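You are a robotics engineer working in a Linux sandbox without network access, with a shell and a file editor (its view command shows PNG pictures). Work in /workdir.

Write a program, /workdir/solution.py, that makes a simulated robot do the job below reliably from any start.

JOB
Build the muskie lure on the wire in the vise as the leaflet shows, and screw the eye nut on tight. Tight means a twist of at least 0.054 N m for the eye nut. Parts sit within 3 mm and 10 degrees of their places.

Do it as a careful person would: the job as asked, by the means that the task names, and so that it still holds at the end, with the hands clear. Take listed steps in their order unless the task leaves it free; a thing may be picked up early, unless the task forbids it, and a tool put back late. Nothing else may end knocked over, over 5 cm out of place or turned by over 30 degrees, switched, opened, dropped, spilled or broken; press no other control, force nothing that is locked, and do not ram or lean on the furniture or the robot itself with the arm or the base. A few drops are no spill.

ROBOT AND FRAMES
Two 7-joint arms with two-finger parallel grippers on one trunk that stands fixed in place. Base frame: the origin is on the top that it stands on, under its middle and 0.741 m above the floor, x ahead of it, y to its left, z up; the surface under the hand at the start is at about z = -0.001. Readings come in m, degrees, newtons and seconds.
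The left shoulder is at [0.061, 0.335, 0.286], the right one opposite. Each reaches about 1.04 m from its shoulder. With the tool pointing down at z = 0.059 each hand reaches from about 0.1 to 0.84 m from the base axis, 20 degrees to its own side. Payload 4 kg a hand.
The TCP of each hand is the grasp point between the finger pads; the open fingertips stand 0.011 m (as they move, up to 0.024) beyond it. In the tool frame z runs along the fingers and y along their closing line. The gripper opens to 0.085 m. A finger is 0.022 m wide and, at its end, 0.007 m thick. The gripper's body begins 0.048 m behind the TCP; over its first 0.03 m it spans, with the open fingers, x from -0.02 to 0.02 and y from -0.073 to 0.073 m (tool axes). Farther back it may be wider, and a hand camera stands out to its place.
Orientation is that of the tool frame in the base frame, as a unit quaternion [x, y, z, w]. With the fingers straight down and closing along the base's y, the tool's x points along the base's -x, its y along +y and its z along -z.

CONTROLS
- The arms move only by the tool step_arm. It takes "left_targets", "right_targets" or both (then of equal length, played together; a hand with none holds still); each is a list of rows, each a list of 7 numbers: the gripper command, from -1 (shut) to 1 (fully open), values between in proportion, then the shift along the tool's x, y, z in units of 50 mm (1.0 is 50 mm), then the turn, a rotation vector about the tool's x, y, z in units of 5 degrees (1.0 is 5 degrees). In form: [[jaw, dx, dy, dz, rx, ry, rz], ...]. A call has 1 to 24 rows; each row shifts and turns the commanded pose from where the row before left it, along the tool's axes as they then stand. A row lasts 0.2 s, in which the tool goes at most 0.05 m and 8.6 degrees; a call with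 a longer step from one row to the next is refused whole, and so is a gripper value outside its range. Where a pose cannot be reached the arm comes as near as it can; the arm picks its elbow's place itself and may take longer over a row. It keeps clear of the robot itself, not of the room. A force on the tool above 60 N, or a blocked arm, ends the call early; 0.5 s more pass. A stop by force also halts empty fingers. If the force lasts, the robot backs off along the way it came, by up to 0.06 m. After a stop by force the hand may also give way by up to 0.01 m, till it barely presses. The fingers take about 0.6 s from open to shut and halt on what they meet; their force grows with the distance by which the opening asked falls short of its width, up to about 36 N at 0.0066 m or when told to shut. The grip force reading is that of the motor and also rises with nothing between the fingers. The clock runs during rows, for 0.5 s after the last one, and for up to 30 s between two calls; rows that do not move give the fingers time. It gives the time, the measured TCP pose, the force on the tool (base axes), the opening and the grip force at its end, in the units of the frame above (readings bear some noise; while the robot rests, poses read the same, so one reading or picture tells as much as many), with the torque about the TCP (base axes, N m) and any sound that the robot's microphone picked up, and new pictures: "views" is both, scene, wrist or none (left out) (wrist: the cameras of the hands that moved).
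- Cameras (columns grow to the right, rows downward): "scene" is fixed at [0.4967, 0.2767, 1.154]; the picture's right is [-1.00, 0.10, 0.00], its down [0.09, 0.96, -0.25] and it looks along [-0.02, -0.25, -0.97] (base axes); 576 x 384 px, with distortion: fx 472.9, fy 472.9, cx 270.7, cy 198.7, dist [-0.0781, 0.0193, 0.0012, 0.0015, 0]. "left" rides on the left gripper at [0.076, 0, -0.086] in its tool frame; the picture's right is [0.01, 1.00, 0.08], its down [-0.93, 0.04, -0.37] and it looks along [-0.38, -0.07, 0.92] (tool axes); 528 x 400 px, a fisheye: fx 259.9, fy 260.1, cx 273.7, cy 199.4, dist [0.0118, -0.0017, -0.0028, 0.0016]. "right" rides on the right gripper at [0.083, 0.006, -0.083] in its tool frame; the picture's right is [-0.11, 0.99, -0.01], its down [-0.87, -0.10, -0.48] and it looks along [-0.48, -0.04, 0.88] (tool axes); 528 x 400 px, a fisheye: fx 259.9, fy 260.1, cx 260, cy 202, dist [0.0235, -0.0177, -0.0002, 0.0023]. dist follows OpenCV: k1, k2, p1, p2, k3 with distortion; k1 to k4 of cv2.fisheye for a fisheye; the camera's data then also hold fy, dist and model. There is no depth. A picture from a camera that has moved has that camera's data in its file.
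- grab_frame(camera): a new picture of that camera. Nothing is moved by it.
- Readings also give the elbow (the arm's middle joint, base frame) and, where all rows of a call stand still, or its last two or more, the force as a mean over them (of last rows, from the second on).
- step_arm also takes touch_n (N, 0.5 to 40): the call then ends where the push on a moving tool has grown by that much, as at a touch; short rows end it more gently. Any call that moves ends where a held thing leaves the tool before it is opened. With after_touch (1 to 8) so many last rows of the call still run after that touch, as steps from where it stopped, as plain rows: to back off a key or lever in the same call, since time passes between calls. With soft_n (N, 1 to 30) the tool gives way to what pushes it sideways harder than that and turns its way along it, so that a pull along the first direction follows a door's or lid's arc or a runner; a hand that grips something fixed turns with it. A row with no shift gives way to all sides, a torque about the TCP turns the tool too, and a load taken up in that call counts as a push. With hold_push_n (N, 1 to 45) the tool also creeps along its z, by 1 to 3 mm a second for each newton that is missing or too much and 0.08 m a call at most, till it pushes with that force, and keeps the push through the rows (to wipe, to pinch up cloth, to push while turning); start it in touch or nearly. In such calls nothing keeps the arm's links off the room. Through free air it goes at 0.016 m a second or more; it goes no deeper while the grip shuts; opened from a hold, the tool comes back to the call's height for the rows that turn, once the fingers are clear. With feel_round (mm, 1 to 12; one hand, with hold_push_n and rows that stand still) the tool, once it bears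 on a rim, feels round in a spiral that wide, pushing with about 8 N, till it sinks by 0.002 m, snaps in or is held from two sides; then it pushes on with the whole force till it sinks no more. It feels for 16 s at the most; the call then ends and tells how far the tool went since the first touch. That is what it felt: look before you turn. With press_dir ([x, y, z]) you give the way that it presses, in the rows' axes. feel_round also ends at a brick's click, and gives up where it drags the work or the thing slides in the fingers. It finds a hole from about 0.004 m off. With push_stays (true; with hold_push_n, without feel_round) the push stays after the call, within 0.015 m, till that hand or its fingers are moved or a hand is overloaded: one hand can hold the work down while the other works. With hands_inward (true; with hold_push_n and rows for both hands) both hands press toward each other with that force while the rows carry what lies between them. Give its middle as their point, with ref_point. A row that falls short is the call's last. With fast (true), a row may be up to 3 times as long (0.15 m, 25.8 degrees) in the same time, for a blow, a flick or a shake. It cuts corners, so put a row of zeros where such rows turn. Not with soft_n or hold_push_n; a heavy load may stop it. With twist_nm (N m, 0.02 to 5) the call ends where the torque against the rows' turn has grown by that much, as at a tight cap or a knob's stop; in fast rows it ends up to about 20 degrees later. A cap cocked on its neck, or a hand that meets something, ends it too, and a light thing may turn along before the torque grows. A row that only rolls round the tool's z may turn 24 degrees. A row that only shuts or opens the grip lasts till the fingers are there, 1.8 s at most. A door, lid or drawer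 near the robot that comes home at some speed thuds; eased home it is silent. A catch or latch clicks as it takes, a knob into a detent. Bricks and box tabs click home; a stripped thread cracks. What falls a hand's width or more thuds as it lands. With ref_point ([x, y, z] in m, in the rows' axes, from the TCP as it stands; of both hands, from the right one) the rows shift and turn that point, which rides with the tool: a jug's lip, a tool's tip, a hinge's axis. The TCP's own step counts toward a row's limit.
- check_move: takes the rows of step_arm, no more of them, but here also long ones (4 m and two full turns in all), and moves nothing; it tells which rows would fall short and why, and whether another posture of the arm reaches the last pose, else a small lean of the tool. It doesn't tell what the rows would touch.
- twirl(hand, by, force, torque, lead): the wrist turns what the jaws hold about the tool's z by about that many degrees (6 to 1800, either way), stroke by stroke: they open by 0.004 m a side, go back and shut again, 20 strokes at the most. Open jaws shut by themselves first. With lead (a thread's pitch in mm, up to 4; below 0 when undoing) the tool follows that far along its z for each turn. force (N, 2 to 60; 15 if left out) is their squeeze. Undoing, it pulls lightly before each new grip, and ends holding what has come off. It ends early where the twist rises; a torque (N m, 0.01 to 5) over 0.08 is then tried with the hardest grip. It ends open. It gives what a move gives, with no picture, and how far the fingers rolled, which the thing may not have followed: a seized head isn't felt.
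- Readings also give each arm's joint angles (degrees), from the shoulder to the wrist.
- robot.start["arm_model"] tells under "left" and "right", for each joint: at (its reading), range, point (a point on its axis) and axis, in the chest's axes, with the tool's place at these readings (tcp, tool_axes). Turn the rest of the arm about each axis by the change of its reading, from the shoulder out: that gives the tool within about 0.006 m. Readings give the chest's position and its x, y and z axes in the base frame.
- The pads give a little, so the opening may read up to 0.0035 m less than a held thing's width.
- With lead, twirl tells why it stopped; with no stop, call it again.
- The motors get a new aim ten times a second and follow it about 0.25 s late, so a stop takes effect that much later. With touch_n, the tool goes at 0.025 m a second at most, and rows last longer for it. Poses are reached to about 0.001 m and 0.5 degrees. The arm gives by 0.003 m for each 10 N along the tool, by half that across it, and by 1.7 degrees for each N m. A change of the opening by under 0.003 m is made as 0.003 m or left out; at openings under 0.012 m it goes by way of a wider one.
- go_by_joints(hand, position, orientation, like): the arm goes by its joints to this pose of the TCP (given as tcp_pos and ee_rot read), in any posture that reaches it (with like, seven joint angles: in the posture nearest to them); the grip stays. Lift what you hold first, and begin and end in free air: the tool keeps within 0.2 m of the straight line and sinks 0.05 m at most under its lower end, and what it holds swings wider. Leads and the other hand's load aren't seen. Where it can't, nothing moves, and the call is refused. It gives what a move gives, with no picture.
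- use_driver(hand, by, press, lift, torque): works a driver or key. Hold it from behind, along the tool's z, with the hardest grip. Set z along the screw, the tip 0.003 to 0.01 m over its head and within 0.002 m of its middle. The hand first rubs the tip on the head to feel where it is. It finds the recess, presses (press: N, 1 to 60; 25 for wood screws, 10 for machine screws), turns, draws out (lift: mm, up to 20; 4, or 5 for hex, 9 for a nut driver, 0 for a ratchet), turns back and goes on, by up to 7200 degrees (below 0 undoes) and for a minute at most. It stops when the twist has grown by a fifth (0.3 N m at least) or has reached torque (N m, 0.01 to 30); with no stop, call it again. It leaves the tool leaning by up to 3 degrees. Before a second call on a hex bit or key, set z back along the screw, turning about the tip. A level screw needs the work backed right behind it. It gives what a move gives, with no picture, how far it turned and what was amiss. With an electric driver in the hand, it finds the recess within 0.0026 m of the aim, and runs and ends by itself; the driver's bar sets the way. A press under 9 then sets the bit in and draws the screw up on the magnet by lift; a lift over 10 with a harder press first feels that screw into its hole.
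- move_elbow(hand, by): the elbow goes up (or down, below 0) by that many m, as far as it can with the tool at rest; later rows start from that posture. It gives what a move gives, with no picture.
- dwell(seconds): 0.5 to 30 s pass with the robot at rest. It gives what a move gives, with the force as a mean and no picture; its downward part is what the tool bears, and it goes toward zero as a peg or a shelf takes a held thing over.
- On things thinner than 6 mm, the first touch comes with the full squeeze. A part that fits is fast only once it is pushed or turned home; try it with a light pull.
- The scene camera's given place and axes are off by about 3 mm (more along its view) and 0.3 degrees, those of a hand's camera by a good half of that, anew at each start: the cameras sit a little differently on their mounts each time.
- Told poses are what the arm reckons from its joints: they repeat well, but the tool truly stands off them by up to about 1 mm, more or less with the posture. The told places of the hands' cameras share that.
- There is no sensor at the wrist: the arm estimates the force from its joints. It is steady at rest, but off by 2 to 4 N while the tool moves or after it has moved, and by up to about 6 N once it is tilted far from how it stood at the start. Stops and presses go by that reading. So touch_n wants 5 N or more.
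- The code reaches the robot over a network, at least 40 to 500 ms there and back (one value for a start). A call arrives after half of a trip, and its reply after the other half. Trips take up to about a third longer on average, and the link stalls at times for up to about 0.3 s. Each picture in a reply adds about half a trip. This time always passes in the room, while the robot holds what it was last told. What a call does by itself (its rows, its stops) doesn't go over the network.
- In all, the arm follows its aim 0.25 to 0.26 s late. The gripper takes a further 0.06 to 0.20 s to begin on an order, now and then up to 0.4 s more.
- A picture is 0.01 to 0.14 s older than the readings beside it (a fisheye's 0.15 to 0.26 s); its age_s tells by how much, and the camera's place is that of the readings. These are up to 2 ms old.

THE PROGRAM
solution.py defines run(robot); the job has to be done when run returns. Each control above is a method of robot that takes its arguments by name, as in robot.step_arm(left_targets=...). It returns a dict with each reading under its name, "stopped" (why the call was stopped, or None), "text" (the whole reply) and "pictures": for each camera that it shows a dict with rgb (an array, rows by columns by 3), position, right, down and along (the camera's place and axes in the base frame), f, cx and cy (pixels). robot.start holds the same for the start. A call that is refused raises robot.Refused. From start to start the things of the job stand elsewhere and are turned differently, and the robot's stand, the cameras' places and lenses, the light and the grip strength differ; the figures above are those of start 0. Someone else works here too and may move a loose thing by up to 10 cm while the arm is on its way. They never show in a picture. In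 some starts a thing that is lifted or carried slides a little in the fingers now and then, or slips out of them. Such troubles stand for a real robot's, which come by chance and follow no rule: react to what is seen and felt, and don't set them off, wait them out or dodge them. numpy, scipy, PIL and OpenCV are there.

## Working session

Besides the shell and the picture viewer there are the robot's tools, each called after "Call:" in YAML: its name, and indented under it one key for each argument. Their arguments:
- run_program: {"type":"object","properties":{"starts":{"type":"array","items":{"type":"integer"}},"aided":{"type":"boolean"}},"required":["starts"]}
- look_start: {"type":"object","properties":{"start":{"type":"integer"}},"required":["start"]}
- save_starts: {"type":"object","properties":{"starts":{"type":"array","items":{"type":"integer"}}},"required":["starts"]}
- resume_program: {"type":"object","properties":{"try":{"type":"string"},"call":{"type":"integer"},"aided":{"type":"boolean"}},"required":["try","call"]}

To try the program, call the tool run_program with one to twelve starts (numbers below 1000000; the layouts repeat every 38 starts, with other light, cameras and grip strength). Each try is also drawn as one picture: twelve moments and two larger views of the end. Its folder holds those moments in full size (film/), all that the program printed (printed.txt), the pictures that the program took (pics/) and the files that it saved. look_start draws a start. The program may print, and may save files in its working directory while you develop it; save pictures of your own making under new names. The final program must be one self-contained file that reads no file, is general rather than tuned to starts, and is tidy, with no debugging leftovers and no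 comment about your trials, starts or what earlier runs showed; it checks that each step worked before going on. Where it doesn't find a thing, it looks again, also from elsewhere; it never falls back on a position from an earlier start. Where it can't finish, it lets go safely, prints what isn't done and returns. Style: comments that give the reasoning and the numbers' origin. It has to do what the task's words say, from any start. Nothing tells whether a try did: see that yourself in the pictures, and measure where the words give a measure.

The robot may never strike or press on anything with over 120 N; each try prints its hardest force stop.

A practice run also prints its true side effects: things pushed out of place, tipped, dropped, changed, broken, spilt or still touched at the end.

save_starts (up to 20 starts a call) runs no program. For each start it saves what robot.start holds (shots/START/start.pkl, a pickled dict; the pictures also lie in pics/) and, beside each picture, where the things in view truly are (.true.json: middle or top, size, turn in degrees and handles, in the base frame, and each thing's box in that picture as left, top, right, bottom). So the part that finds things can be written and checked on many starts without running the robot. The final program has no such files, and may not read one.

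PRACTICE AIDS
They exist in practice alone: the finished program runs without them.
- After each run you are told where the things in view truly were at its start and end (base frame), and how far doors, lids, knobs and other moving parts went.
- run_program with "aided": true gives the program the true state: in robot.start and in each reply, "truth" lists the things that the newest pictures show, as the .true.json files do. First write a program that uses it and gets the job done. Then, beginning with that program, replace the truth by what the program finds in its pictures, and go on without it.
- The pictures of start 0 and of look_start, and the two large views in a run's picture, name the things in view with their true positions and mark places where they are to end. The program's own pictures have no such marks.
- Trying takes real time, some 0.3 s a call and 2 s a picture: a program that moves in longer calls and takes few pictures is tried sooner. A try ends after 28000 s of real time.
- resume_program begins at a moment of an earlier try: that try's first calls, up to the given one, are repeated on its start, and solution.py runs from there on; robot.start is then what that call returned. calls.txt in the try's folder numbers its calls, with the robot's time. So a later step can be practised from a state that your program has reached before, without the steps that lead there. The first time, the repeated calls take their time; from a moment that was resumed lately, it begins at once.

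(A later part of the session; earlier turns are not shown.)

```bash
cd /workdir && cat src/3_vision.py src/4_bench.py
```

```text
# ---------------------------------------------------------------- pictures and outlines

def sample(image, pixels):
    """Interpolated values at pixel positions of any shape; zero outside the image."""
    flat = pixels.reshape(-1, pixels.shape[-2], 2).astype(np.float32)
    return cv2.remap(image, flat, None, cv2.INTER_LINEAR).reshape(pixels.shape[:-1] + image.shape[2:])


class View:
    """A hand camera's picture, with the pose and the opening of that hand."""

    def __init__(self, picture, tool, opening, mount_error):
        self.rgb = cv2.GaussianBlur(picture["rgb"].astype(np.float32), (0, 0), 0.7)
        self.tool, self.opening = tool, opening
        self.told = frame(picture["position"], np.transpose([picture[k] for k in ("right", "down", "along")]))
        self.correct(mount_error)
        self.focal = np.array([picture["f"], picture["fy"]])
        self.centre = np.array([picture["cx"], picture["cy"]]) - 0.5   # told from the first pixel's corner
        self.distortion = np.append(picture["dist"][::-1], 1)

    def correct(self, mount_error):
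        """Put the camera where it truly sits; `mount_error` is a small move in the tool frame."""
        camera = self.tool @ mount_error @ inv(self.tool) @ self.told
        self.eye, self.axes = camera[:3, 3], camera[:3, :3].T

    def local(self, points):
        return (points - self.eye) @ self.axes.T

    def project(self, points):
        """Pixels by OpenCV's fisheye model; what lies far off the axis ends outside the picture."""
        local = self.local(points)
        off_axis = np.minimum(np.arctan2(norm(local[..., :2], axis=-1), local[..., 2]), 1.4)
        radius = off_axis * np.polyval(self.distortion, off_axis ** 2)
        return unit(local[..., :2]) * radius[..., None] * self.focal + self.centre

    def cover(self, clouds):
        """Mask of the pixels behind convex clouds of points."""
        mask = np.zeros(self.rgb.shape[:2], np.uint8)
        for cloud in clouds:
            cv2.fillConvexPoly(mask, cv2.convexHull(self.project(cloud).round().astype(np.int32)), 1)
        return mask

    @cached_property
    def clear(self):
        """1 where the room shows: inside the lens's circle and not behind the fingers."""
        rows, columns = np.indices(self.rgb.shape[:2])
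        in_lens = np.hypot(columns - self.centre[0], rows - self.centre[1]) < self.focal[0]
        fingers = self.cover(corners(piece) for piece in self.tool @ finger_boxes(self.opening))
        shown = (in_lens & (fingers == 0)).astype(np.float32)
        return cv2.erode(shown, np.ones((5, 5)), borderType=cv2.BORDER_CONSTANT, borderValue=0)

    @cached_property
    def tints(self):
        """log(red / green), log(blue / green) and log(green). Differences of these between
        neighbouring places depend neither on the exposure nor on the colour cast."""
        return np.log(self.rgb + 6) @ np.float32([(1, 0, 0), (-1, -1, 1), (0, 1, 0)])

    def sees(self, points):
        return sample(self.clear, self.project(points)) > 0.99

    def outline(self, shape, pose):
        """Visible points along the silhouette of each group of a shape, about 1.5 px apart,
        with their pixels and outward normals in the picture."""
        found = [np.empty((0, 6))]
        for group in shape:
            pieces = [apply(pose, piece) for piece in group]
            if min(self.local(piece)[:, 2].min() for piece in pieces) < 0.02:
                continue
            rims = [piece[cv2.convexHull(self.flat(piece), returnPoints=False)[:, 0]] for piece in pieces]
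            for rim in rims:
                sides = np.roll(rim, -1, axis=0) - rim
                ends = np.cumsum(norm(self.flat(rim + sides) - self.flat(rim), axis=1))
                count = int(np.clip(ends[-1] / 1.5, 6, 150))
                at = np.interp((np.arange(count) + 0.5) / count * ends[-1],
                               np.append(0, ends), np.arange(len(rim) + 1))
                side = at.astype(int)
                points = rim[side] + (at - side)[:, None] * sides[side]
                shown = self.sees(points)
                for other in rims:
                    if other is not rim:
                        shown &= ~self.within(points, other)
                found.append(np.hstack([points, unit(sides[side])])[shown])
        points, ahead = np.hsplit(np.vstack(found), 2)
        pixels = self.project(points)
        tangents = unit(self.project(points + 0.1 * MM * ahead) - pixels)
        return points, pixels, tangents[:, ::-1] * (1, -1)

    def flat(self, points):
        """Pixels of a pinhole camera, in which convex things stay convex."""
        local = self.local(points)
        return (local[:, :2] / local[:, 2:] * self.focal).astype(np.float32)

    def within(self, points, rim):
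        rim = self.flat(rim)
        sides, offsets = np.roll(rim, -1, axis=0) - rim, self.flat(points)[:, None] - rim
        return (sides[:, 0] * offsets[..., 1] > sides[:, 1] * offsets[..., 0]).all(axis=1)

    def nearest_edges(self, pixels, normals, reach):
        """For each outline point: how many pixels outward the likeliest edge lies, and
        how distinct it is (0 to 1)."""
        steps = np.arange(-reach - 1.5, reach + 1.6, 0.5)
        line = pixels[:, None] + steps[:, None] * normals[:, None]
        beside = normals[:, None, ::-1] * (1, -1)
        colours = sum(sample(self.rgb, line + k * beside) for k in (-1, 0, 1)) / 3
        colours /= colours.mean(axis=1, keepdims=True) + DARK
        change = norm(colours[:, 4:] - colours[:, :-4], axis=-1)
        before, here, after = change[:, :-2], change[:, 1:-1], change[:, 2:]
        offsets = steps[3:-3] + 0.25 * (after - before) / np.maximum(2 * here - before - after, 1e-6)
        distinct = (here >= np.maximum(before, after)) * here ** 2 / (here ** 2 + FAINT ** 2)
        best = np.argmax(distinct * np.exp(-(steps[3:-3] / reach) ** 2), axis=1)
        return offsets[np.arange(len(best)), best], distinct[np.arange(len(best)), best]


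DARK = 15       # grey levels added before ratios are taken, so that grain in the dark stays small
FAINT = 0.15    # relative change of colour over 2 px that wood grain and soft shadows stay under


def fit_outlines(sights_at, spread, reaches=(4, 3, 2, 2)):
    """Find the values for which the outlines of `sights_at(values)`, a list of (view, shape,
    pose), lie on edges. `spread` tells how far each value may be from 0, `reaches` how many
    pixels each round searches. Also gives the share of the outlines that found an edge."""
    change, share, unknowns = np.zeros(len(spread)), 0.0, np.eye(len(spread))
    for reach in reaches:
        nudged = [sights_at((change + unknown / 100) * spread) for unknown in unknowns]
        rows = []
        for i, (view, shape, pose) in enumerate(sights_at(change * spread)):
            points, pixels, normals = view.outline(shape, pose)
            if len(points):
                own = apply(inv(pose), points)
                moves = view.project(np.array([apply(sights[i][2], own) for sights in nudged])) - pixels
                rows.append(np.column_stack([*(100 * (moves * normals).sum(axis=-1)),
                                             *view.nearest_edges(pixels, normals, reach)]))
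        if not rows:
            return change * spread, 0.0
        rows = np.vstack(rows)
        slopes, offsets, distinct = rows[:, :-2], rows[:, -2], rows[:, -1]
        step = np.zeros(len(spread))
        for tolerance in (reach, reach / 2, reach / 3, reach / 3):   # edges of other things drop out
            weights = distinct / (1 + ((offsets - slopes @ step) / tolerance) ** 2) ** 2
            weights /= 4   # neighbouring points share their errors, so four count as one
            step = np.linalg.solve(slopes.T * weights @ slopes + unknowns,
                                   slopes.T @ (weights * offsets) - change)
        change += step
        share = np.mean(distinct * np.exp(-(offsets - slopes @ step) ** 2 / 2))
    return change * spread, share


def moved(pose, by):
    """A pose shifted by by[:3] mm and turned on the spot by by[3:6] degrees, in base axes."""
    axes = Rotation.from_rotvec(by[3:6], degrees=True).as_matrix() @ pose[:3, :3]
    return frame(pose[:3, 3] + MM * np.asarray(by[:3]), axes)


def fit_pose(views, shape, pose, size, spread, reaches=(4, 3, 2, 2)):
    """Fit one thing; `spread` holds the six values of `moved` and per cent of size."""
    def sights_at(by):
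        return [(view, shape, scaled(moved(pose, by), size * (1 + by[6] / 100))) for view in views]

    by, share = fit_outlines(sights_at, spread, reaches)
    return moved(pose, by), size * (1 + by[6] / 100), share


def scaled(pose, size):
    return pose @ np.diag([size, size, size, 1])


def sweep(views, mix, marks, middle, half_span, cell, yaws):
    """Slide an outline over the table at each yaw and score how much a mix of the log colours
    rises into it. `marks` are rows of (x, y, z, inward x, inward y). Each picture is projected
    onto the marks' heights, so only what really lies at those heights agrees between views.
    Gives the grid of places, the best score at each and its yaw."""
    marks = np.array(marks, float)
    inner, pad = int(half_span / cell), int(norm(marks[:, :2], axis=1).max() / cell) + 1
    line = cell * np.arange(-inner - pad, inner + pad + 1)
    grid = np.stack(np.meshgrid(line, line, [0], indexing="ij"), axis=-1)[:, :, 0] + middle
    slopes = {}
    for height in set(marks[:, 2]):
        total, count = 0, 1
        for view in views:
            shade = cv2.GaussianBlur(np.log(view.rgb + DARK) @ np.float32(mix), (0, 0), cell / 0.005)
            plan = cv2.GaussianBlur(sample(shade, view.project(grid + height * UP)), (0, 0), 1)
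            shown = cv2.erode(view.sees(grid + height * UP).astype(np.float32), np.ones((5, 5)))
            slope = np.array(np.gradient(plan))
            total, count = total + shown * slope / (norm(slope, axis=0) + FAINT / 2), count + shown
        slopes[height] = total / count
    scores = np.zeros((len(yaws), 2 * inner + 1, 2 * inner + 1), np.float32)
    for score, yaw in zip(scores, yaws):
        axes = turn("z", yaw)[:2, :2]
        for mark in marks:
            i, j = pad + (axes @ mark[:2] / cell).round().astype(int)
            window = slopes[mark[2]][:, i:i + len(score), j:j + len(score)]
            inward = np.float32(axes @ mark[3:] / len(marks))
            score += inward[0] * window[0] + inward[1] * window[1]
    return grid[pad:-pad, pad:-pad], scores.max(axis=0), np.asarray(yaws)[scores.argmax(axis=0)]


def best_of(places, scores, yaws, allowed=True):
    at = np.unravel_index(np.argmax(scores * allowed), scores.shape)
    return frame(places[at]) @ turn("z", yaws[at]), scores[at]


def rectangle_marks(slab):
    """Marks for sweep along the rim of a box's top."""
    x, y, z = corners(slab).max(axis=0)
    return [mark for t in np.linspace(-0.85, 0.85, 8) for s in (-1, 1)
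            for mark in ((s * x, t * y, z, -s, 0), (t * x, s * y, z, 0, -s))]


# ---------------------------------------------------------------- finding the fixed things

# Edges of an open pad that stand out against the room, in tool millimetres: the far side, the
# tip and its near corner. They are the pad's 22 x 7 mm, less its rounding.
PAD_EDGES = np.array([[(-10.5, 42.6, -24), (-10.5, 42.6, 5)], [(-6, 42.6, 11), (7, 42.6, 11)],
                      [(10.5, 44, 8.5), (10.5, 47.5, 8.5)], [(10.5, 49.6, 8), (10.5, 49.6, 3)]])


def mount_shift(views):
    """How far a camera sits from its told place, from where it sees its own open fingers."""
    view = views[0]
    points, normals = [], []
    for side, edge in itertools.product((1, -1), PAD_EDGES):
        points.append(np.linspace(*(MM * edge * (1, side, 1)), 8))
        pixels = view.project(apply(view.tool, points[-1]))
        normals += [side * unit(pixels[-1] - pixels[0])[::-1] * (1, -1)] * 8
    points, normals = np.vstack(points), np.array(normals)
    still = np.median([each.rgb for each in views], axis=0)   # the room blurs away, the fingers stay
    axes = np.diag([1, 1, 2]) @ view.axes @ view.tool[:3, :3]   # the error is larger along the view
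    best = np.zeros(3)
    for step, count, width in ((0.7, 10, 1.5), (0.25, 6, 1), (0.07, 5, 1)):
        tries = best + MM * step * (np.indices([2 * count + 1] * 3).reshape(3, -1).T - count) @ axes
        pixels = view.project(apply(view.tool, points - tries[:, None]))
        contrast = sample(still, pixels + width * normals) - sample(still, pixels - width * normals)
        best = tries[np.sqrt(norm(contrast, axis=-1)).mean(axis=1).argmax()]
    return frame(best)


class Bench:
    """Where the vise, the peg boards, the leaflet and the wall stand, from views from above."""

    def __init__(self, views):
        self.size = 1.0
        self.find_vise(views)
        self.find_boards(views)
        self.find_leaflet(views)
        self.find_wall(views)

    def find_vise(self, views):
        """Its grey-blue foot has much less red than the wood, as have the arms' own feet."""
        marks = [(sx * x, sy * y, z, sx * nx, sy * ny) for sx in (-1, 1) for sy in (-1, 1)
                 for x, y, z, nx, ny in [(0.007, 0.03, 0.006, 0, -1), (0.018, 0.03, 0.006, 0, -1),
                                         (0.029, 0.03, 0.006, 0, -1), (0.035, 0.022, 0.006, -1, 0),
                                         (0.047, 0.012, 0.006, 0, -1), (0.057, 0.005, 0.006, -1, 0)]]
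        places, scores, yaws = sweep(views, (-2, 0, 1), marks, (0.5, 0, -0.005), 0.55, 0.004, range(0, 180, 6))
        feet = np.array([(0, 0, 0), *SHOULDER.values()])
        off_robot = norm((places[:, :, None] - feet)[..., :2], axis=-1).min(axis=-1) > 0.1
        self.vise, self.score = best_of(places, scores, yaws, off_robot)
        self.vise, _, self.share = fit_pose(views, VISE_SHAPE, self.vise, 1.0, (4, 4, 5, 0, 0, 4, 5))

    def find_boards(self, views):
        """They are paler and yellower than the table and lie on either side of the vise."""
        places, scores, yaws = sweep(views, (0, 2.5, -1.5), rectangle_marks(BOARD_BOX),
                                     self.vise[:3, 3], 0.36, 0.005, range(0, 180, 4))
        away = places - self.vise[:3, 3]
        beside = norm(away, axis=-1) > 0.12
        first, _ = best_of(places, scores, yaws, beside)
        second, self.bscore = best_of(places, scores, yaws, beside & (away @ (first - self.vise)[:3, 3] < 0))
        fits = [max((fit_pose(views, BOARD_SHAPE, board @ turn("z", yaw), 1.0, (5, 5, 0, 0, 0, 4, 4), (6, 4, 2))
                     for yaw in (0, 90)), key=lambda found: found[2]) for board in (first, second)]
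        self.boards, sizes, self.bshare = zip(*fits)
        self.size = np.mean(sizes)

    def find_leaflet(self, views):
        """A white card, so bluer than all round it, that leans back from the vise."""
        found = []
        for size in (0.92, 0.96, 1.0, 1.04, 1.08):
            width, depth, height = size * corners(LEAFLET_BOX).max(axis=0)
            marks = [(t * width, k * depth, k * height, 0, 1 - 2 * k)
                     for t in np.linspace(-0.9, 0.9, 9) for k in (0, 1)]
            marks += 2 * [(s * width, k * depth, k * height, -s, 0) for s in (-1, 1) for k in (0.15, 0.5, 0.85)]
            places, scores, yaws = sweep(views, (-1, 0, 1.6), marks, self.vise[:3, 3], 0.6, 0.008, range(0, 360, 3))
            away = places - self.vise[:3, 3]
            behind = away[..., 1] * np.cos(np.radians(yaws)) > away[..., 0] * np.sin(np.radians(yaws))
            found.append((*best_of(places, scores, yaws, behind), size))
        pose, self.lscore, size = max(found, key=lambda one: one[1])
        pose, size, self.lshare = fit_pose(views, LEAFLET_SHAPE, pose, size, (8, 8, 0, 0, 0, 2, 2), (5, 3, 2))
        self.leaflet = scaled(pose, size)

    def find_wall(self, views):
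        """The table meets the darker wall behind the leaflet, roughly along the boards' line."""
        back = np.cross((self.boards[0] - self.boards[1])[:3, 3], UP)
        back = unit(back * (back @ self.leaflet[:3, 1]))
        marks = [(0, y, 0, -1, 0) for y in np.linspace(-0.7, 0.7, 60)]
        self.wall, self.wscore = best_of(*sweep(views, (0, 1, 0), marks, self.vise[:3, 3] + 0.57 * back, 0.05, 0.008,
                                                bearing(back) + np.arange(-24, 25)))

    def refine(self, views_by_hand, height_doubt):
        """Fit the vise, the boards and a small turn of each camera to all views together. The turn
        is about the fingertips, where mount_shift has already put things right. Gives the turns."""
        shapes, rough = [VISE_SHAPE, BOARD_SHAPE, BOARD_SHAPE], [self.vise, *self.boards]

        def unpack(values):
            poses = [moved(pose, (x, y, values[0], 0, 0, yaw))
                     for pose, (x, y, yaw) in zip(rough, values[2:11].reshape(3, 3))]
            turns = [moved(np.eye(4), (0, 0, 0, *by)) for by in values[11:].reshape(2, 3)]
            return poses, self.size * (1 + values[1] / 100), dict(zip(views_by_hand, turns))

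        def sights_at(values):
            poses, size, turns = unpack(values)
            return [(view, shape, view.tool @ turns[hand].T @ inv(view.tool) @ scaled(pose, size))
                    for hand, views in views_by_hand.items() for view in views
                    for shape, pose in zip(shapes, poses)]

        values, self.rshare = fit_outlines(sights_at, [height_doubt, 3] + [3, 3, 2] * 3 + [0.2] * 6, (4, 3, 2, 2, 2))
        (self.vise, *self.boards), self.size, turns = unpack(values)
        return turns

    @property
    def table(self):
        return self.vise[2, 3]

    @property
    def middle(self):
        """The middle of the work, with x across the table towards the wall."""
        return frame(self.vise[:3, 3], self.wall[:3, :3])

    @property
    def tip(self):
        return apply(scaled(self.vise, self.size), WIRE_HEIGHT * MM * UP)

    def ground(self, places, overhang=2 * MM):
        """The points on the table, a board or the vise's foot that lie under `places`."""
        heights = np.full(np.shape(places)[:-1], self.table)
        for pose, slab in [(self.vise, VISE_TABS), (self.vise, VISE_BOXES[0]), *((b, BOARD_BOX) for b in self.boards)]:
            slab = scaled(pose, self.size) @ slab
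            over = abs(apply(inv(grown(slab, overhang)), places)[..., :2]).max(axis=-1) < 1
            heights[over] = corners(slab)[:, 2].max()
        return places * np.array([1, 1, 0]) + heights[..., None] * UP

    def is_by_step(self, points):
        return self.ground(points, 3 * MM)[:, 2].max() > self.ground(points, -3 * MM)[:, 2].min()

    def shows(self, view, points):
        """Whether points are in a picture, and behind neither the leaflet nor the robot's posts."""
        screens = np.vstack([[self.leaflet @ LEAFLET_BOX], TRUNK_BOXES[:2], *COLUMN_BOXES.values()])
        return view.sees(points) & ~hidden(points, view.eye, grown(screens, 2 * MM))

    def boxes(self):
        """All fixed obstacles, each grown by what its place may be off."""
        vise, boards = scaled(self.vise, self.size), [scaled(board, self.size) for board in self.boards]
        return np.array([shift(z=self.table) @ box(2000, 2000, (-500, 0)),
                         *(vise @ VISE_BOXES), grown(vise @ WIRE_BOX, MM),
                         *(board @ BOARD_BOX for board in boards),
                         *(grown(board @ peg, MM) for board in boards for peg in PEG_BOXES),
                         *grown([self.leaflet @ LEAFLET_BOX, self.leaflet @ LEAFLET_STAND], 10 * MM),
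                         self.wall @ box((-30, 500), 2000, 2000)])
```

```bash
cd /workdir && cat src/5_parts.py src/6_arm.py
```

```text
# ---------------------------------------------------------------- finding the parts
LIKE_ENOUGH = 0.3


def lattice(*lines):
    return np.stack(np.meshgrid(*lines, indexing="ij"), axis=-1)


def bore_shows(view, kind, pose, shifts):
    """From -1 to 1: whether a mouth of the bore that faces the camera is darker than its lip."""
    facing = unit(pose[:3, 2]) @ unit(view.eye - pose[:3, 3])
    mouth = apply(pose @ shift(z=kind.height * (facing > 0)), lathe((4.5, 0), (0.5, 0))[::3])
    lip, hole = np.hsplit(sample(view.tints, view.project(mouth + shifts[:, None]))[..., 2], 2)
    return facing ** 4 * np.clip((lip - hole) / FAINT - 1, -1, 1).mean(axis=1)


def likeness(views, kind, pose, shifts=np.zeros((1, 3))):
    """How well a part fits the pictures at each of some small shifts of a (scaled) pose, up to about
    1: across its outline the tint has to change towards the part's own, and there has to be an edge."""
    total, count = np.zeros(len(shifts)), 8   # a speck of a few pixels proves little
    trust = min(1.2 * norm(kind.tint), 0.6)   # pale metal takes on the tint of what it mirrors
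    for view, (group, inward) in itertools.product(views, zip(kind.shape, (1, -1))):
        points, _, normals = view.outline([group], pose)
        if len(points):
            pixels = view.project(points + shifts[:, None])
            reach = inward * normals * np.clip(1.2 * MM * view.focal[0] / norm(points[0] - view.eye), 1.5, 2.5)
            across, along = (sample(view.tints, pixels - step) - sample(view.tints, pixels + step)
                             for step in (reach, reach[:, ::-1] * (1, -1)))
            towards = across[..., :2] @ unit(kind.tint) / (norm(across[..., :2], axis=-1) + norm(kind.tint) / 5)
            edge = across ** 2 @ (4, 4, 1) / ((across ** 2 + 4 * along ** 2) @ (4, 4, 1) + FAINT ** 2)
            total += (trust * towards + (1 - trust) * edge).sum(axis=1)
            total += 0.15 * len(points) * bore_shows(view, kind, pose, shifts)
            count += len(points)
    return total / count


def nearest_views(views, bench, place, count=4):
    showing = [view for view in views if bench.shows(view, place[None])[0]]
    return sorted(showing, key=lambda view: norm(view.eye - place))[:count]


def resting_poses(kind, lean, size):
    """A part lying on z = 0 at all yaws that differ, with its middle over the origin."""
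    for yaw in range(0, 360 if lean else 180 if kind.is_flat else 1, 15 if kind.length < 0.04 else 8):
        pose = turn("z", yaw) @ turn("y", lean) @ shift(z=-size * kind.height / 2)
        yield shift(z=-apply(scaled(pose, size), kind.points)[:, 2].min()) @ pose


def polish(views, bench, kind, pose):
    """Likeness and part after fitting the outline. By a step, a part may lean on its edge."""
    def standing(pose):
        points = apply(scaled(pose, bench.size), kind.points)
        return shift(z=(bench.ground(points, -MM) - points)[:, 2].max()) @ pose

    def rated(pose, handicap):
        return likeness(views, kind, scaled(pose, bench.size))[0] - handicap, Part(kind, pose)

    fits = [rated(fit_pose(views, kind.shape, pose, bench.size, (1.5, 1.5, 0, 0, 0, 6, 2), (3, 2, 2))[0], 0)]
    if bench.is_by_step(apply(scaled(pose, bench.size), kind.points)):
        for reaches in (4, 3), (3, 2):
            pose = standing(fit_pose(views, kind.shape, pose, bench.size, (2, 2, 2, 12, 12, 6, 1), reaches)[0])
        fits.append(rated(fit_pose(views, kind.shape, pose, bench.size, (1.5, 1.5, 0, 0, 0, 3, 1), (2, 2))[0], 0.02))
    return likeliest(fits)


def likeliest(fits):
    return max(fits, key=lambda fit: fit[0], default=(0, None))


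def match(views, bench, kind, place):
    """Likeness and part for the best fit near a place."""
    line = np.arange(-1, 1.01, 0.1) * max(0.015, kind.length / 3)
    place = bench.ground(place)
    shifts = bench.ground(place + lattice(line, line, [0]).reshape(-1, 3)) - place
    views, fits = nearest_views(views, bench, place), []
    for lean in kind.rests:
        rough = []
        for pose in resting_poses(kind, lean, bench.size):
            scores = likeness(views, kind, scaled(frame(place) @ pose, bench.size), shifts)
            rough.append((scores.max(), frame(place + shifts[scores.argmax()]) @ pose))
        fits.append(polish(views, bench, kind, likeliest(rough)[1]))
    return likeliest(fits)


class Map:
    """The views laid flat on the table, in cells of 2 mm, out to `margin` beyond the boards."""

    def __init__(self, views, bench, margin):
        self.bench, self.layers = bench, []
        cells = lattice(*(np.arange(-half - margin, half + margin, 0.002) for half in (0.2, 0.38)), [0])
        self.places = bench.ground(apply(bench.middle, cells[:, :, 0]))
        lifted = self.places + 6 * MM * UP   # about the middle of the small parts
        for view in views:
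            weight = np.float32(bench.shows(view, lifted) / norm(lifted - view.eye, axis=-1) ** 5)
            if weight.any():
                pixels = np.float32(view.project(lifted))
                tints = sample(view.tints, pixels)[..., :2]
                self.layers.append((view, pixels, tints - np.median(tints[weight > 0], axis=0), weight))

    def suspects(self, kind, known, count=5):
        """Small patches that have more of a part's tint than what is round them."""
        total, weights = 0, 1.0
        for view, pixels, tints, weight in self.layers:
            taken = view.cover(apply(scaled(part.pose, self.bench.size), part.kind.points) for part in known)
            weight = weight * (1 - sample(cv2.dilate(taken, np.ones((5, 5))), pixels))
            total, weights = total + weight * (tints @ np.float32(kind.tint)), weights + weight
        disc = cv2.getStructuringElement(cv2.MORPH_ELLIPSE, (21, 21) if kind.width > 20 else (13, 13))
        excess = cv2.morphologyEx(cv2.GaussianBlur(total / weights, (0, 0), 0.7), cv2.MORPH_TOPHAT, disc)
        excess = cv2.GaussianBlur(excess, (0, 0), kind.length / 0.008)
        peaks = excess == cv2.dilate(excess, np.ones((9, 9)))
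        return self.places[peaks][np.argsort(-excess[peaks])[:count]]


def search(views, bench, kinds, known, margin):
    """Look for one part of each of `kinds`, away from the `known` ones. Plain ones go first, and
    their places are then ruled out for those that could be taken for them."""
    table, found = Map(views, bench, margin), []
    for kind in sorted(kinds, key=[BODY, HEAD, GREEN_BEAD, COPPER_PROPELLER, NUT, BRASS_BEAD, STEEL_PROPELLER].index):
        fits = [match(views, bench, kind, place) for place in table.suspects(kind, known + found)]
        hulls = [inv(grown(scaled(other.pose, bench.size) @ other.kind.hull, 2 * MM)) for other in known + found]
        fits = [fit for fit in fits if all(abs(apply(hull, fit[1].middle)).max() > 1 for hull in hulls)]
        score, part = likeliest(fits)
        if score > LIKE_ENOUGH:
            found.append(part); part.fits = fits
    return found
# ---------------------------------------------------------------- moving an arm
OPEN = 0.085
OVER_PARTS = 0.095   # the body, standing on a board, is the tallest loose thing


def way_cost(start, goal):
    return abs(goal - start).max() / 120


class Arm:
    """One arm. `job` holds the newest readings and knows what is in the way."""

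    def __init__(self, job, hand):
        self.job, self.hand = job, hand
        self.jaw = 1.0
        self.mount_error = np.eye(4)
        self.camera = None    # pose of the camera in the tool frame
        self.held = None      # a Part, with its pose in the tool frame
        self.rest = None      # joint angles at which it is out of the other arm's way

    def reading(self, name):
        return np.array(self.job.readings[f"{self.hand}_{name}"])

    @property
    def pose(self):
        return frame(self.reading("tcp_pos"), Rotation.from_quat(self.reading("ee_rot")).as_matrix())

    @property
    def joints(self):
        return self.reading("joint angles")

    @property
    def opening(self):
        return float(self.reading("opening"))

    @property
    def parked(self):
        return abs(self.joints - self.rest)[:4].max() < 10

    def boxes(self, joints):
        tool, elbow, wrist = forward(self.hand, joints)
        return np.vstack([tool @ hand_boxes(self.opening), link_boxes(self.hand, elbow, wrist)])

    def obstacles(self, **options):
        """What is in the way once the other arm has parked."""
        other = self.job.other(self)
        return np.vstack([self.job.obstacles(**options), other.boxes(other.rest)])

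    # ---- straight moves

    def rows(self, goals, step=0.04):
        """Rows from the measured pose through `goals`. Starting from the measured pose makes up
        for whatever the last move fell short."""
        rows, start = [], self.pose
        for goal in goals:
            way, swing = (goal - start)[:3, 3], turn_between(start, goal)
            count = int(max(norm(way) / step, norm(swing) / 8)) + 1
            for k in range(count):
                axes = start[:3, :3] @ Rotation.from_rotvec(swing * k / count, degrees=True).as_matrix()
                rows.append([self.jaw, *(way @ axes / count / 0.05).tolist(), *(swing / count / 5).tolist()])
            start = goal
        return rows

    def still(self, count):
        return [[self.jaw, 0, 0, 0, 0, 0, 0]] * count

    def play(self, rows, **options):
        """Gives the last reply. Only a guarded move may end early."""
        for first in range(0, len(rows), 24):
            reply = self.job.call("step_arm", **{f"{self.hand}_targets": rows[first:first + 24]}, **options)
            if reply["stopped"] and "touch_n" not in options:
                raise Trouble(f"the {self.hand} arm was stopped: {reply['stopped']}")
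            if reply["stopped"]:
                break
        return reply

    def move(self, *goals, step=0.03):
        self.play(self.rows(goals, step))

    def feel_to(self, goal, step=0.004, newtons=7):
        """Move slowly; tells whether something was touched on the way."""
        return bool(self.play(self.rows([goal], step), touch_n=newtons)["stopped"])

    def ease_to(self, goal):
        """Sink in tiny steps; tells whether the hand landed on something. The arm gives half a
        millimetre to a newton and its readings show that, so 2 mm of lag is a touch of 4 N, finer
        than the force estimate and too light to shift a part in the fingers."""
        start = self.pose[2, 3]
        rows = self.rows([goal], step=1.3 * MM)
        for done, row in enumerate(rows, 1):
            self.play([row])
            lag = self.pose[2, 3] - start - (goal[2, 3] - start) * done / len(rows)
            if lag > 2 * MM:
                self.move(shift(z=lag) @ self.pose)
                return True
        return False

    def grip(self, opening):
        self.jaw = float(np.clip(2 * opening / OPEN - 1, -1, 1))
        self.play(self.still(2))

    def view(self, reply):
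        return View(reply["pictures"][self.hand], self.pose, self.opening, self.mount_error)

    def look(self):
        """A picture is a quarter of a second old, so the hand rests first."""
        return self.view(self.play(self.still(2), views="wrist"))

    # ---- choosing postures

    def reach(self, poses, hand_boxes, obstacles):
        """How awkward it is to go through `poses` by straight moves, and the joint angles to begin
        with. The cost is infinite where the arm falls short or would touch something."""
        options = np.array([postures(self.hand, pose) for pose in poses])
        room = joint_room(options).min(axis=0)
        sweeps = np.nan_to_num(abs(np.diff(options, axis=0))).max(axis=(0, 2), initial=0)
        costs = np.maximum(25 - room, 0) / 8 + abs(options[0, :, 2]) / 25 + sweeps / 40
        usable = [k for k in np.argsort(costs) if room[k] > 5 and sweeps[k] < 60]
        clearance = np.inf
        tops = obstacles[:, 2, 3] + abs(obstacles[:, 2, :3]).sum(axis=1)
        for pose in poses[::-1] if usable else []:
            hand = pose @ hand_boxes
            # What lies wholly under the hand, as the surface that it picks from, does not count.
            lowest = (hand[:, 2, 3] - abs(hand[:, 2, :3]).sum(axis=1)).min()
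            clearance = min(clearance, gap(hand, obstacles[tops > lowest]))
            if clearance < 0.5 * MM:
                return np.inf, None
        for k in usable:
            links = np.vstack([link_boxes(self.hand, *forward(self.hand, q)[1:]) for q in options[:, k]])
            if gap(links, obstacles[1:]) > 0.005:
                return costs[k] + 8 * np.exp(-clearance / 0.004), options[0, k]
        return np.inf, None

    def viewpoint(self, eye, target):
        """Cost and joint angles for looking from `eye` at `target`, over the fingers."""
        wanted = apply(frame(axes=self.camera[:3, :3]) @ turn("x", 8), UP)
        obstacles, best = self.obstacles(in_transit=True), (np.inf, None)
        for heading, tilt in itertools.product(range(0, 360, 20), range(-15, 76, 15)):
            tool = pointing(heading, tilt)
            off = np.degrees(np.arccos(min(unit(target - eye) @ apply(tool, wanted), 1)))
            if off < 25:
                tool[:3, 3] = eye - apply(tool, self.camera[:3, 3])
                cost, joints = self.reach([tool], grown(hand_boxes(OPEN), 0.012), obstacles)
                if joints is not None and cost + off / 15 + way_cost(self.joints, joints) < best[0]:
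                    best = cost + off / 15 + way_cost(self.joints, joints), joints
        return best

    # ---- long moves

    def route(self, goal):
        """Joint angles to pass on the way to `goal`, with straight legs in joint space."""
        start, other = self.joints, self.job.other(self)
        obstacles = np.vstack([self.job.obstacles(in_transit=True), other.boxes(other.joints)])
        hand = hand_boxes(self.opening)
        if self.held:
            hand = np.vstack([hand, [self.job.hull(self.held)]])

        def free(a, b):
            steps = np.linspace(a, b, int(abs(a - b).max() / 1.5) + 2)
            for joints in (*steps[4::8], *steps):
                tool, elbow, wrist = forward(self.hand, joints)
                # 2 cm of room, and less only while leaving or nearing an end
                wanted = MM * min(20, abs(joints - start).max() / 2 - 2, abs(joints - goal).max() / 2 - 2)
                if (gap(tool @ hand, obstacles) < wanted
                        or gap(link_boxes(self.hand, elbow, wrist), obstacles[1:]) < min(slack, 0)):
                    return False
            return True

        slack = gap(self.boxes(start)[-2:], obstacles[1:]) - 2 * MM   # an arm may start close by the wall
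        if free(start, goal):
            return [goal]
        # Try detours that raise the upper arm and the forearm: short ones first, then wilder ones.
        random = np.random.default_rng(0)
        for wild in (5, 15, 30, 50):
            shares = np.sort(random.random((150, 2, 1)) ** [[2], [0.5]], axis=1)
            vias = start + shares * (goal - start) + wild * random.normal(size=(150, 2, 7)) * (1, .3, .3, .5, 1, 1, 1)
            vias -= random.random((150, 1, 7)) * (0, 20, 0, 35, 0, 0, 0)
            routes = [[start, *pair, goal] for pair in np.clip(vias, JOINT_LOW + 8, JOINT_HIGH - 8)]
            for route in sorted(routes, key=lambda legs: norm(np.diff(legs, axis=0), axis=1).sum()):
                if all(free(a, b) for a, b in itertools.pairwise(route)):
                    return route[1:]
        raise Trouble(f"the {self.hand} arm finds no free way")

    def travel(self, goal):
        """go_by_joints may stray on a long way, so it gets short pieces. Where it refuses one,
        rows trace the same path."""
        for a, b in itertools.pairwise([self.joints, *self.route(goal)]):
            stops = np.linspace(a, b, int(abs(a - b).max() / (35 if self.held else 50)) + 2)
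            for last, joints in itertools.pairwise(stops):
                tool = forward(self.hand, joints)[0]
                try:
                    reply = self.job.call("go_by_joints", hand=self.hand, position=tool[:3, 3].tolist(),
                                          orientation=Rotation.from_matrix(tool[:3, :3]).as_quat().tolist(),
                                          like=joints.tolist())
                except self.job.robot.Refused:
                    self.move(*(forward(self.hand, q)[0] for q in np.linspace(last, joints, 9)[1:]))
                    continue
                if reply["stopped"]:
                    raise Trouble(f"the {self.hand} arm was stopped: {reply['stopped']}")

    def rise(self):
        """Straight up, till the hand and its load are over all loose things."""
        boxes = [*hand_boxes(self.opening), *([self.job.hull(self.held)] if self.held else [])]
        lowest = min(corners(self.pose @ piece)[:, 2].min() for piece in boxes)
        lift = self.job.bench.table + OVER_PARTS + 0.02 - lowest
        if lift > 0.005:
            self.move(shift(z=lift) @ self.pose, step=0.02)

    def choose_rest(self):
        """The hand high over the other arm's reach, and swung outward as far as the wall allows."""
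        options = [np.array([heading * SIDE[self.hand], 12, 0, 40, 0, 95, 0]) * JOINT_SIGNS[self.hand]
                   for heading in range(60, -61, -10)]
        self.rest = max(options, key=lambda joints: gap(self.boxes(joints)[:-2], self.job.obstacles()))

    def park(self):
        if not self.parked:
            self.travel(self.rest)
```

```bash
cd /workdir && cat src/7_job.py
```

```text
# ---------------------------------------------------------------- the job
PLAY = 0.007          # the jaws come down this much wider than a part
PAD_LIFT = 0.3 * MM   # over the surface; the arm's 1 mm of error then presses with 2 N at the most
STAND_OFF = 0.04      # from here the part shows whole over the fingertips
TWIST = 0.1           # N m; well over the 0.054 asked, and enough for twirl to use its hardest grip
UNSEEN = box(2000, 2000, (-500, 190))   # keeps the hands over the leaflet till it has been found
AWKWARD = 10          # cost of a plan from which a second grip is worth the trouble
TILTS = (0, 12, -12, 25, -25, 35, -35, 44, -44, 53, 60, 70)   # beyond them the hand meets the table


class Grip(NamedTuple):
    """A way to take a part: the arguments of `pointing`, and the joint angles over the part."""
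    cost: float
    arm: Arm
    heading: float   # counted from the heading that is square to the part
    tilt: float
    joints: np.ndarray


class Way(NamedTuple):
    """A way onto the wire: the joint angles over it, the part's yaw and where it is let go."""
    cost: float
    joints: np.ndarray
    yaw: float
    height: float


def cheapest(plans):
    return min(plans, key=lambda plan: plan[0], default=None)


class Job:
    def __init__(self, robot):
        self.robot, self.readings = robot, robot.start
        self.arms = {hand: Arm(self, hand) for hand in SIDE}
        self.bench = None
        self.loose = []   # parts that lie about
        self.stack = []   # parts on the wire

    def call(self, control, **arguments):
        self.readings = getattr(self.robot, control)(**arguments)
        return self.readings

    def other(self, arm):
        return next(each for each in self.arms.values() if each is not arm)

    def hull(self, part):
        return scaled(part.pose, self.bench.size) @ part.kind.hull

    def obstacles(self, but=None, in_transit=False):
        """All that an arm must not touch, with the table first."""
        boxes = [*(self.bench.boxes() if self.bench else [UNSEEN]),
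                 *TRUNK_BOXES, *COLUMN_BOXES["left"], *COLUMN_BOXES["right"],
                 *(grown(self.hull(part), MM) for part in self.loose + self.stack if part is not but)]
        if in_transit:
            boxes[0] = shift(z=OVER_PARTS) @ boxes[0]
        return np.array(boxes)

    def take_turn(self, arm):
        self.other(arm).park()

    # ---- looking round

    def first_look(self):
        """Both hands look outward, back and far ahead from about their starting height. Together
        with the starting views that shows all within reach, and each camera in three rolls."""
        views = {hand: [arm.view(self.robot.start)] for hand, arm in self.arms.items()}
        for x, heading, tilt in ((0.40, -90, 0), (0.40, 0, 0), (0.56, 0, 45)):
            for arm in sorted(self.arms.values(), key=lambda arm: arm.pose[1, 3] * SIDE[arm.hand]):
                side = SIDE[arm.hand]
                arm.travel(postures(arm.hand, shift(x, 0.16 * side, 0.44) @ pointing(heading * side, tilt))[0])
                views[arm.hand].append(arm.look())
        return views

    def correct_cameras(self, views, errors):
        for hand, arm in self.arms.items():
            arm.mount_error = errors[hand] @ arm.mount_error
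            arm.camera = arm.mount_error @ inv(views[hand][0].tool) @ views[hand][0].told
            for view in views[hand]:
                view.correct(arm.mount_error)

    def look_from(self, arm, eye, target):
        """A list with the view, or an empty one if the arm can't get its camera there."""
        _, joints = arm.viewpoint(eye, target)
        if joints is None:
            return []
        self.take_turn(arm)
        arm.travel(joints)
        return [arm.look()]

    def look_down_on(self, spots):
        """Views from just over the wire's height, by whichever arm is better placed for each."""
        def cost(arm, spot):
            return arm.viewpoint(spot + 0.37 * UP, spot)[0] + 3 * norm(spot - SHOULDER[arm.hand])

        chosen = [min(self.arms.values(), key=lambda arm: cost(arm, spot)) for spot in spots]
        return {arm.hand: [view for spot, best in zip(spots, chosen) if best is arm
                           for view in self.look_from(arm, spot + 0.37 * UP, spot)]
                for arm in sorted(self.arms.values(), key=lambda arm: arm.parked)}

    def survey_spots(self):
        """A ring that covers both boards and a hand's width round them."""
        return apply(self.bench.middle, [(0.1, y, 0) for y in (-0.3, -0.1, 0.1, 0.3)] + [(-0.1, y, 0) for y in (0.3, 0.1, -0.1, -0.3)])

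    def survey(self):
        views = self.first_look()
        self.correct_cameras(views, {hand: mount_shift(views[hand]) for hand in views})
        self.bench = Bench(sum(views.values(), []))
        self.correct_cameras(views, self.bench.refine(views))
        for arm in self.arms.values():
            arm.choose_rest()
        near = self.look_down_on(self.survey_spots())
        views = {hand: views[hand] + near[hand] for hand in views}
        self.correct_cameras(views, self.bench.refine(views))
        self.loose = self.find_parts(sum(views.values(), []))

    # ---- planning

    def seat(self):
        """Height of the top of what is on the wire."""
        return self.bench.table + self.bench.size * (SEAT_HEIGHT * MM + sum(part.kind.height for part in self.stack))

    def width(self, kind):
        return kind.width * MM * self.bench.size

    def points(self, part):
        return apply(scaled(part.pose, self.bench.size), part.kind.points)

    def waist(self, part):
        return apply(scaled(part.pose, self.bench.size), part.kind.waist * MM * UP)

    def grasp(self, part, heading, tilt):
        """The tool's pose on a part. The waist goes as deep between the pads as their lowest
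        corner leaves room for."""
        square = part.pose[:3, 1] if part.kind.is_flat else np.cross(part.pose[:3, 2] + (0.1, 0, 0), UP)
        tool = frame(self.waist(part)) @ pointing(bearing(square) + 90 + heading, tilt)
        room = tool[2, 3] - self.points(part)[:, 2].min() - PAD_LIFT
        steep = np.sqrt(abs(tool[2, 0:3:2]) + 1e-6)   # the steeper edge can keep the wider margin
        inside, deep = np.clip(room / steep.sum() / steep, 1.5 * MM, 11 * MM)
        return tool @ shift(np.sign(tilt) * (11 * MM - inside), 0, deep - fingertip(self.width(part.kind)))

    def span(self, part, tool):
        """The opening with which the jaws pass a part."""
        return min(2 * abs((self.points(part) - self.waist(part)) @ tool[:3, 1]).max() + PLAY, OPEN)

    def squeezed(self, part, tool):
        """The part in the tool frame once the pads have centred it and turned it to suit them,
        and by how many degrees they were askew to it."""
        line = tool[:3, 1] @ part.pose[:3, :3]
        taken = unit(line * part.kind.across)
        swing = Rotation.from_quat([*np.cross(taken, line), 1 + taken @ line]).as_matrix()
        pose = frame(apply(inv(tool), self.waist(part)) * (1, 0, 1), (inv(tool) @ part.pose)[:3, :3] @ swing)
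        skew = np.degrees(np.arccos(min(norm(line * np.floor(part.kind.across)), 1)))
        return Part(part.kind, pose @ shift(z=-part.kind.waist * MM * self.bench.size)), skew

    def way_in(self, grasp):
        """Poses from over the loose things to a grasp."""
        near = grasp @ shift(z=-STAND_OFF)
        return [shift(z=max(self.bench.table + OVER_PARTS + 0.05 - near[2, 3], 0.02)) @ near, near, grasp]

    def on_wire(self, arm, held, yaw, height):
        """The tool's pose that has the held part upright on the wire's axis."""
        return shift(*self.bench.tip[:2], height) @ turn("z", yaw) @ inv(held.pose)

    def grips(self, part):
        """All grips with which a part can be taken and lifted."""
        for arm in self.arms.values():
            obstacles = arm.obstacles(but=part)
            for heading, tilt in itertools.product(range(0, 360, 15), TILTS):
                grasp = self.grasp(part, heading, tilt)
                skew = self.squeezed(part, grasp)[1]
                hand = np.vstack([hand_boxes(self.span(part, grasp)), finger_boxes(self.width(part.kind))[:2]])
                cost, joints = arm.reach([*self.way_in(shift(z=1.5 * MM) @ grasp), shift(z=0.12) @ grasp], hand, obstacles)
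                if joints is not None:
                    yield Grip(cost + skew / 6, arm, heading, tilt, joints)

    def ways(self, arm, held, but=None):
        """All ways to put a held part onto the wire. It is led down as far as the hand can go."""
        obstacles, hand = arm.obstacles(but=but), hand_boxes(self.span(held, np.eye(4)))
        # The leaflet's view from above has the propellers along the vise.
        step = 180 if held.kind in (COPPER_PROPELLER, STEEL_PROPELLER) else 15
        heights = np.minimum(self.seat() + np.array([0.002, 0.018, 0.035, 0.05, 0.09, 0.13]), self.bench.tip[2] - 0.008)
        for yaw in bearing(self.bench.vise[:3, 0]) + np.arange(0, 360, step):
            for height in [self.bench.tip[2] - 0.003] if held.kind is NUT else np.unique(heights):
                poses = [self.on_wire(arm, held, yaw, z) for z in np.linspace(self.bench.tip[2] + 0.025, height, 3)]
                cost, joints = arm.reach([*poses, poses[-1] @ shift(z=-STAND_OFF)], hand, obstacles)
                if joints is not None:
                    yield Way(cost + ((height - self.seat()) / 0.04) ** 2, joints, yaw, height)
                    if cost < 3:
                        break

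    def best_grip(self, part, grips, known_ways):
        """The grip that does best on the table, on the way and at the wire, or None. The ways
        at the wire depend only on how the part is turned in the hand, so they are kept."""
        plans = []
        for grip in grips:
            held, skew = self.squeezed(part, self.grasp(part, grip.heading, grip.tilt))
            tilt = bearing(held.pose[2::-2, 2] * (-1, 1))
            if skew < 20 and abs(tilt) < 95:
                key = grip.arm, round(tilt / 3), grip.heading % 180 * part.kind.is_flat
                if key not in known_ways:
                    known_ways[key] = list(self.ways(grip.arm, held, but=part))
                cost = grip.cost + abs(tilt - part.kind.best_tilt) / 25
                plans += [grip._replace(cost=cost + way.cost + 2 * way_cost(grip.joints, way.joints))
                          for way in known_ways[key]]
        return min(plans, key=lambda grip: grip.cost + way_cost(grip.arm.joints, grip.joints) / 2, default=None)

    def free_spots(self):
        """Places with a hand's room round them, the handiest for both arms first."""
        obstacles = self.obstacles()[1:]
        spots = [shift(x, y, self.bench.table) for x in np.arange(0.2, 0.7, 0.02) for y in np.arange(-0.4, 0.41, 0.02)]
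        # The parts were laid out within 0.25 m of the vise across the table, so that much is table.
        spots = [spot for spot in spots if abs((spot - self.bench.vise)[:3, 3] @ self.bench.wall[:3, 0]) < 0.2
                 and gap(spot @ box(20, 20, (0, 200))[None], obstacles) > 0.045]
        chosen = []
        for spot in sorted(spots, key=lambda spot: norm(spot[:2, 3] - (0.42, 0))):
            if all(norm(spot - other) > 0.12 for other in chosen):
                chosen.append(spot)
        return chosen[:4]

    def plan_setting_down(self, arm):
        """Where the held part is best laid for its next grip, as (cost, its pose, joint angles)."""
        held, known_ways, plans = arm.held, {}, []
        obstacles, hand = arm.obstacles(), hand_boxes(self.span(held, np.eye(4)))
        for spot in self.free_spots():
            # Only a swing about the closing line can bring the part to a lean at which it rests.
            now = bearing(held.pose[2::-2, 2] * (-1, 1))
            tilts = {(now + sign * lean + 180) % 360 - 180 for lean in held.kind.rests for sign in (-1, 1)}
            for tilt in (tilt for tilt in tilts if min(TILTS) - 3 < tilt < max(TILTS) + 3):
                onward = None
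                for heading in range(0, 360, 30):
                    there = Part(held.kind, pointing(heading, tilt) @ held.pose)
                    there.pose[:3, 3] += spot[:3, 3] - (*self.waist(there)[:2], self.points(there)[:, 2].min())
                    tool = there.pose @ inv(held.pose)
                    cost, joints = arm.reach([shift(z=0.13) @ tool, *self.way_in(shift(z=2 * MM) @ tool)], hand, obstacles)
                    if joints is not None:
                        if onward is None or held.kind.is_flat or lean_of(there.pose) > 5:
                            onward = self.best_grip(there, self.grips(there), known_ways) or [100 + lean_of(there.pose)]
                        plans.append((2 * onward[0] + cost + way_cost(arm.joints, joints), there, joints))
            if plans and cheapest(plans)[0] < 2 * AWKWARD:
                break
        return cheapest(plans)

    # ---- picking and threading

    def pick(self, part, grip):
        arm, grasp = grip.arm, self.grasp(part, grip.heading, grip.tilt)
        self.take_turn(arm)
        arm.grip(self.span(part, grasp))
        arm.travel(grip.joints)
        views = [arm.look()]
        self.relocate(views, part)
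        arm.move(self.way_in(self.grasp(part, grip.heading, grip.tilt))[1])
        views.append(arm.look())
        self.relocate(views, part)
        grasp = self.grasp(part, grip.heading, grip.tilt)
        arm.move(grasp @ shift(z=-0.018), step=0.012)
        if arm.feel_to(shift(z=1.5 * MM) @ grasp):
            raise Trouble("the hand met something on its way down")
        arm.ease_to(grasp)
        arm.grip(0)
        arm.held = self.squeezed(part, arm.pose)[0]
        self.check_width(arm)
        self.loose.remove(part)
        arm.rise()
        self.check_hold(arm)

    def set_down(self, arm):
        plan = self.plan_setting_down(arm)
        if plan is None:
            raise Trouble(f"there is no place to lay the {arm.held.kind.name} down")
        _, part, joints = plan
        arm.travel(joints)
        down = part.pose @ inv(arm.held.pose)
        arm.move(shift(z=0.008) @ down, step=0.02)
        arm.ease_to(shift(z=-0.005) @ down)
        arm.grip(self.span(part, down))
        arm.held = None
        self.loose.append(part)
        arm.move(*self.way_in(shift(z=MM) @ arm.pose)[::-1], step=0.015)

    def fetch(self, part, choosy):
        """Take a part up, and give the arm and its way onto the wire. If no way is good enough,
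        the part is laid down where it can be taken better, and None is given."""
        grips = list(self.grips(part))
        if not grips:
            raise Trouble(f"no arm can take the {part.kind.name}")
        grip = self.best_grip(part, grips, {})
        direct = grip and grip.cost < choosy
        grip = grip if direct else min(grips, key=lambda grip: grip.cost + abs(grip.tilt - 50 * (lean_of(part.pose) > 135)) / 25)
        self.pick(part, grip)
        ways = self.ways(grip.arm, grip.arm.held) if direct else []
        way = min(ways, key=lambda way: way.cost + 2 * way_cost(grip.arm.joints, way.joints), default=None)
        if way:
            return grip.arm, way
        self.set_down(grip.arm)

    def check_width(self, arm):
        if abs(arm.opening - self.width(arm.held.kind)) > 0.0035:
            raise Trouble(f"the jaws read {arm.opening / MM:.0f} mm, which is not the {arm.held.kind.name}")

    def find_tip(self, arm, yaw):
        """Lower the held part till the tip is inside it. If it lands on its rim, try round about in
        steps of the countersink's reach. The nut sinks only 2 mm, which is about what heights may
        be off, so it is first set on its rim to compare with."""
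        nut = arm.held.kind is NUT
        tries = [(0, 4)] * nut + [(0, 0), (2.3, 0), (-2.3, 0), (0, 0), (0, 2.3), (0, -2.3), (4.5, 0), (-4.5, 0)]
        before = -np.inf
        for aside in MM * np.array(tries):
            self.check_hold(arm)
            offset = shift(*apply(turn("z", bearing(arm.pose[:3, 1]) + 90), (*aside, 0)))
            arm.move(offset @ self.on_wire(arm, arm.held, yaw, self.bench.tip[2] + 0.006), step=0.01)
            arm.move(offset @ self.on_wire(arm, arm.held, yaw, self.bench.tip[2] + 0.003))
            landed = arm.ease_to(offset @ self.on_wire(arm, arm.held, yaw, self.bench.tip[2] - 0.007))
            self.check_width(arm)
            if landed and arm.pose[2, 3] < before - 1.2 * MM if nut else not landed:
                return
            before = arm.pose[2, 3]
            arm.move(shift(z=0.012) @ arm.pose)
        raise Trouble(f"the {arm.held.kind.name} does not go onto the wire")

    def thread(self, arm, way):
        arm.travel(way.joints)
        self.find_tip(arm, way.yaw)
        kind, height = arm.held.kind, (arm.pose @ arm.held.pose)[2, 3]
        if kind is not NUT:
            arm.feel_to(shift(z=way.height - height) @ arm.pose, step=0.008, newtons=12)
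        part = Part(kind, shift(*self.bench.tip[:2], height if kind is NUT else self.seat()) @ turn("z", way.yaw))
        arm.grip(self.span(part, arm.pose))
        arm.held = None
        arm.move(arm.pose @ shift(z=-STAND_OFF), step=0.015)
        self.check_seated(arm, part)
        self.stack.append(part)
        arm.move(shift(z=max(self.bench.tip[2] + 0.05 - arm.pose[2, 3], 0)) @ arm.pose)

    # ---- the nut

    def tighten(self):
        """Take the eye by its flats from above and turn it half a turn at a time. twirl feels the
        seat well, but opens too little to go back round the eye, so that is done here."""
        nut, plans = self.stack[-1], []
        wide = self.width(NUT) + PLAY + 0.004
        for arm, heading in itertools.product(self.arms.values(), (0, 180)):
            if self.bench.tip is not None:
                eye = frame((*self.bench.tip[:2], nut.pose[2, 3] + NUT.waist * MM * self.bench.size), nut.pose[:3, :3])
                grasp = eye @ pointing(heading, 0) @ shift(z=-0.018)
                cost, joints = arm.reach([shift(z=0.03) @ grasp, grasp], hand_boxes(wide), arm.obstacles(but=nut))
                if joints is not None:
                    plans.append((cost + joints[6] * JOINT_SIGNS[arm.hand][6] / 60 + arm.parked, arm, joints, grasp))
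        if not plans:
            raise Trouble("no arm reaches the eye nut from above")
        _, arm, joints, grasp = min(plans, key=lambda plan: plan[0])
        self.take_turn(arm)
        arm.grip(wide)
        arm.travel(joints)
        turned = 0
        for _ in range(30):
            arm.move(grasp, step=0.01)
            stroke = np.clip(100 - arm.joints[6] * JOINT_SIGNS[arm.hand][6], 30, 240)
            reply = self.call("twirl", hand=arm.hand, by=float(stroke), force=15, torque=TWIST, lead=0.5)
            turned += reply["fingers rolled"]
            if reply["stopped"]:
                break
            grasp = shift(*self.bench.tip[:2], arm.pose[2, 3]) @ pointing(bearing(arm.pose[:3, 0]) + 180, 0)
            arm.grip(wide)
            arm.play([[arm.jaw, 0, 0, 0, 0, 0, -4.5]] * 8)

        arm.grip(wide)
        arm.move(shift(z=0.03) @ arm.pose)

    def make_room(self):
        """Parts that lie right by the wire would be shut in by the lure, so they are moved first."""
        for part in list(self.loose):
            near = norm(self.points(part)[:, :2] - self.bench.vise[:2, 3], axis=1).min() < 0.04
            if near and part.kind is not LURE[0]:
                self.fetch(part, choosy=0)

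    def put_on(self, kind):
        for attempt in range(4):
            found = self.fetch(next(part for part in self.loose if part.kind is kind), AWKWARD * 2 ** attempt)
            if found:
                return self.thread(*found)
        raise Trouble(f"the {kind.name} is not on the wire")

    def build(self):
        self.survey()
        self.make_room()
        for kind in LURE + [NUT]:
            self.put_on(kind)
        self.tighten()
        for arm in self.arms.values():
            arm.park()
```

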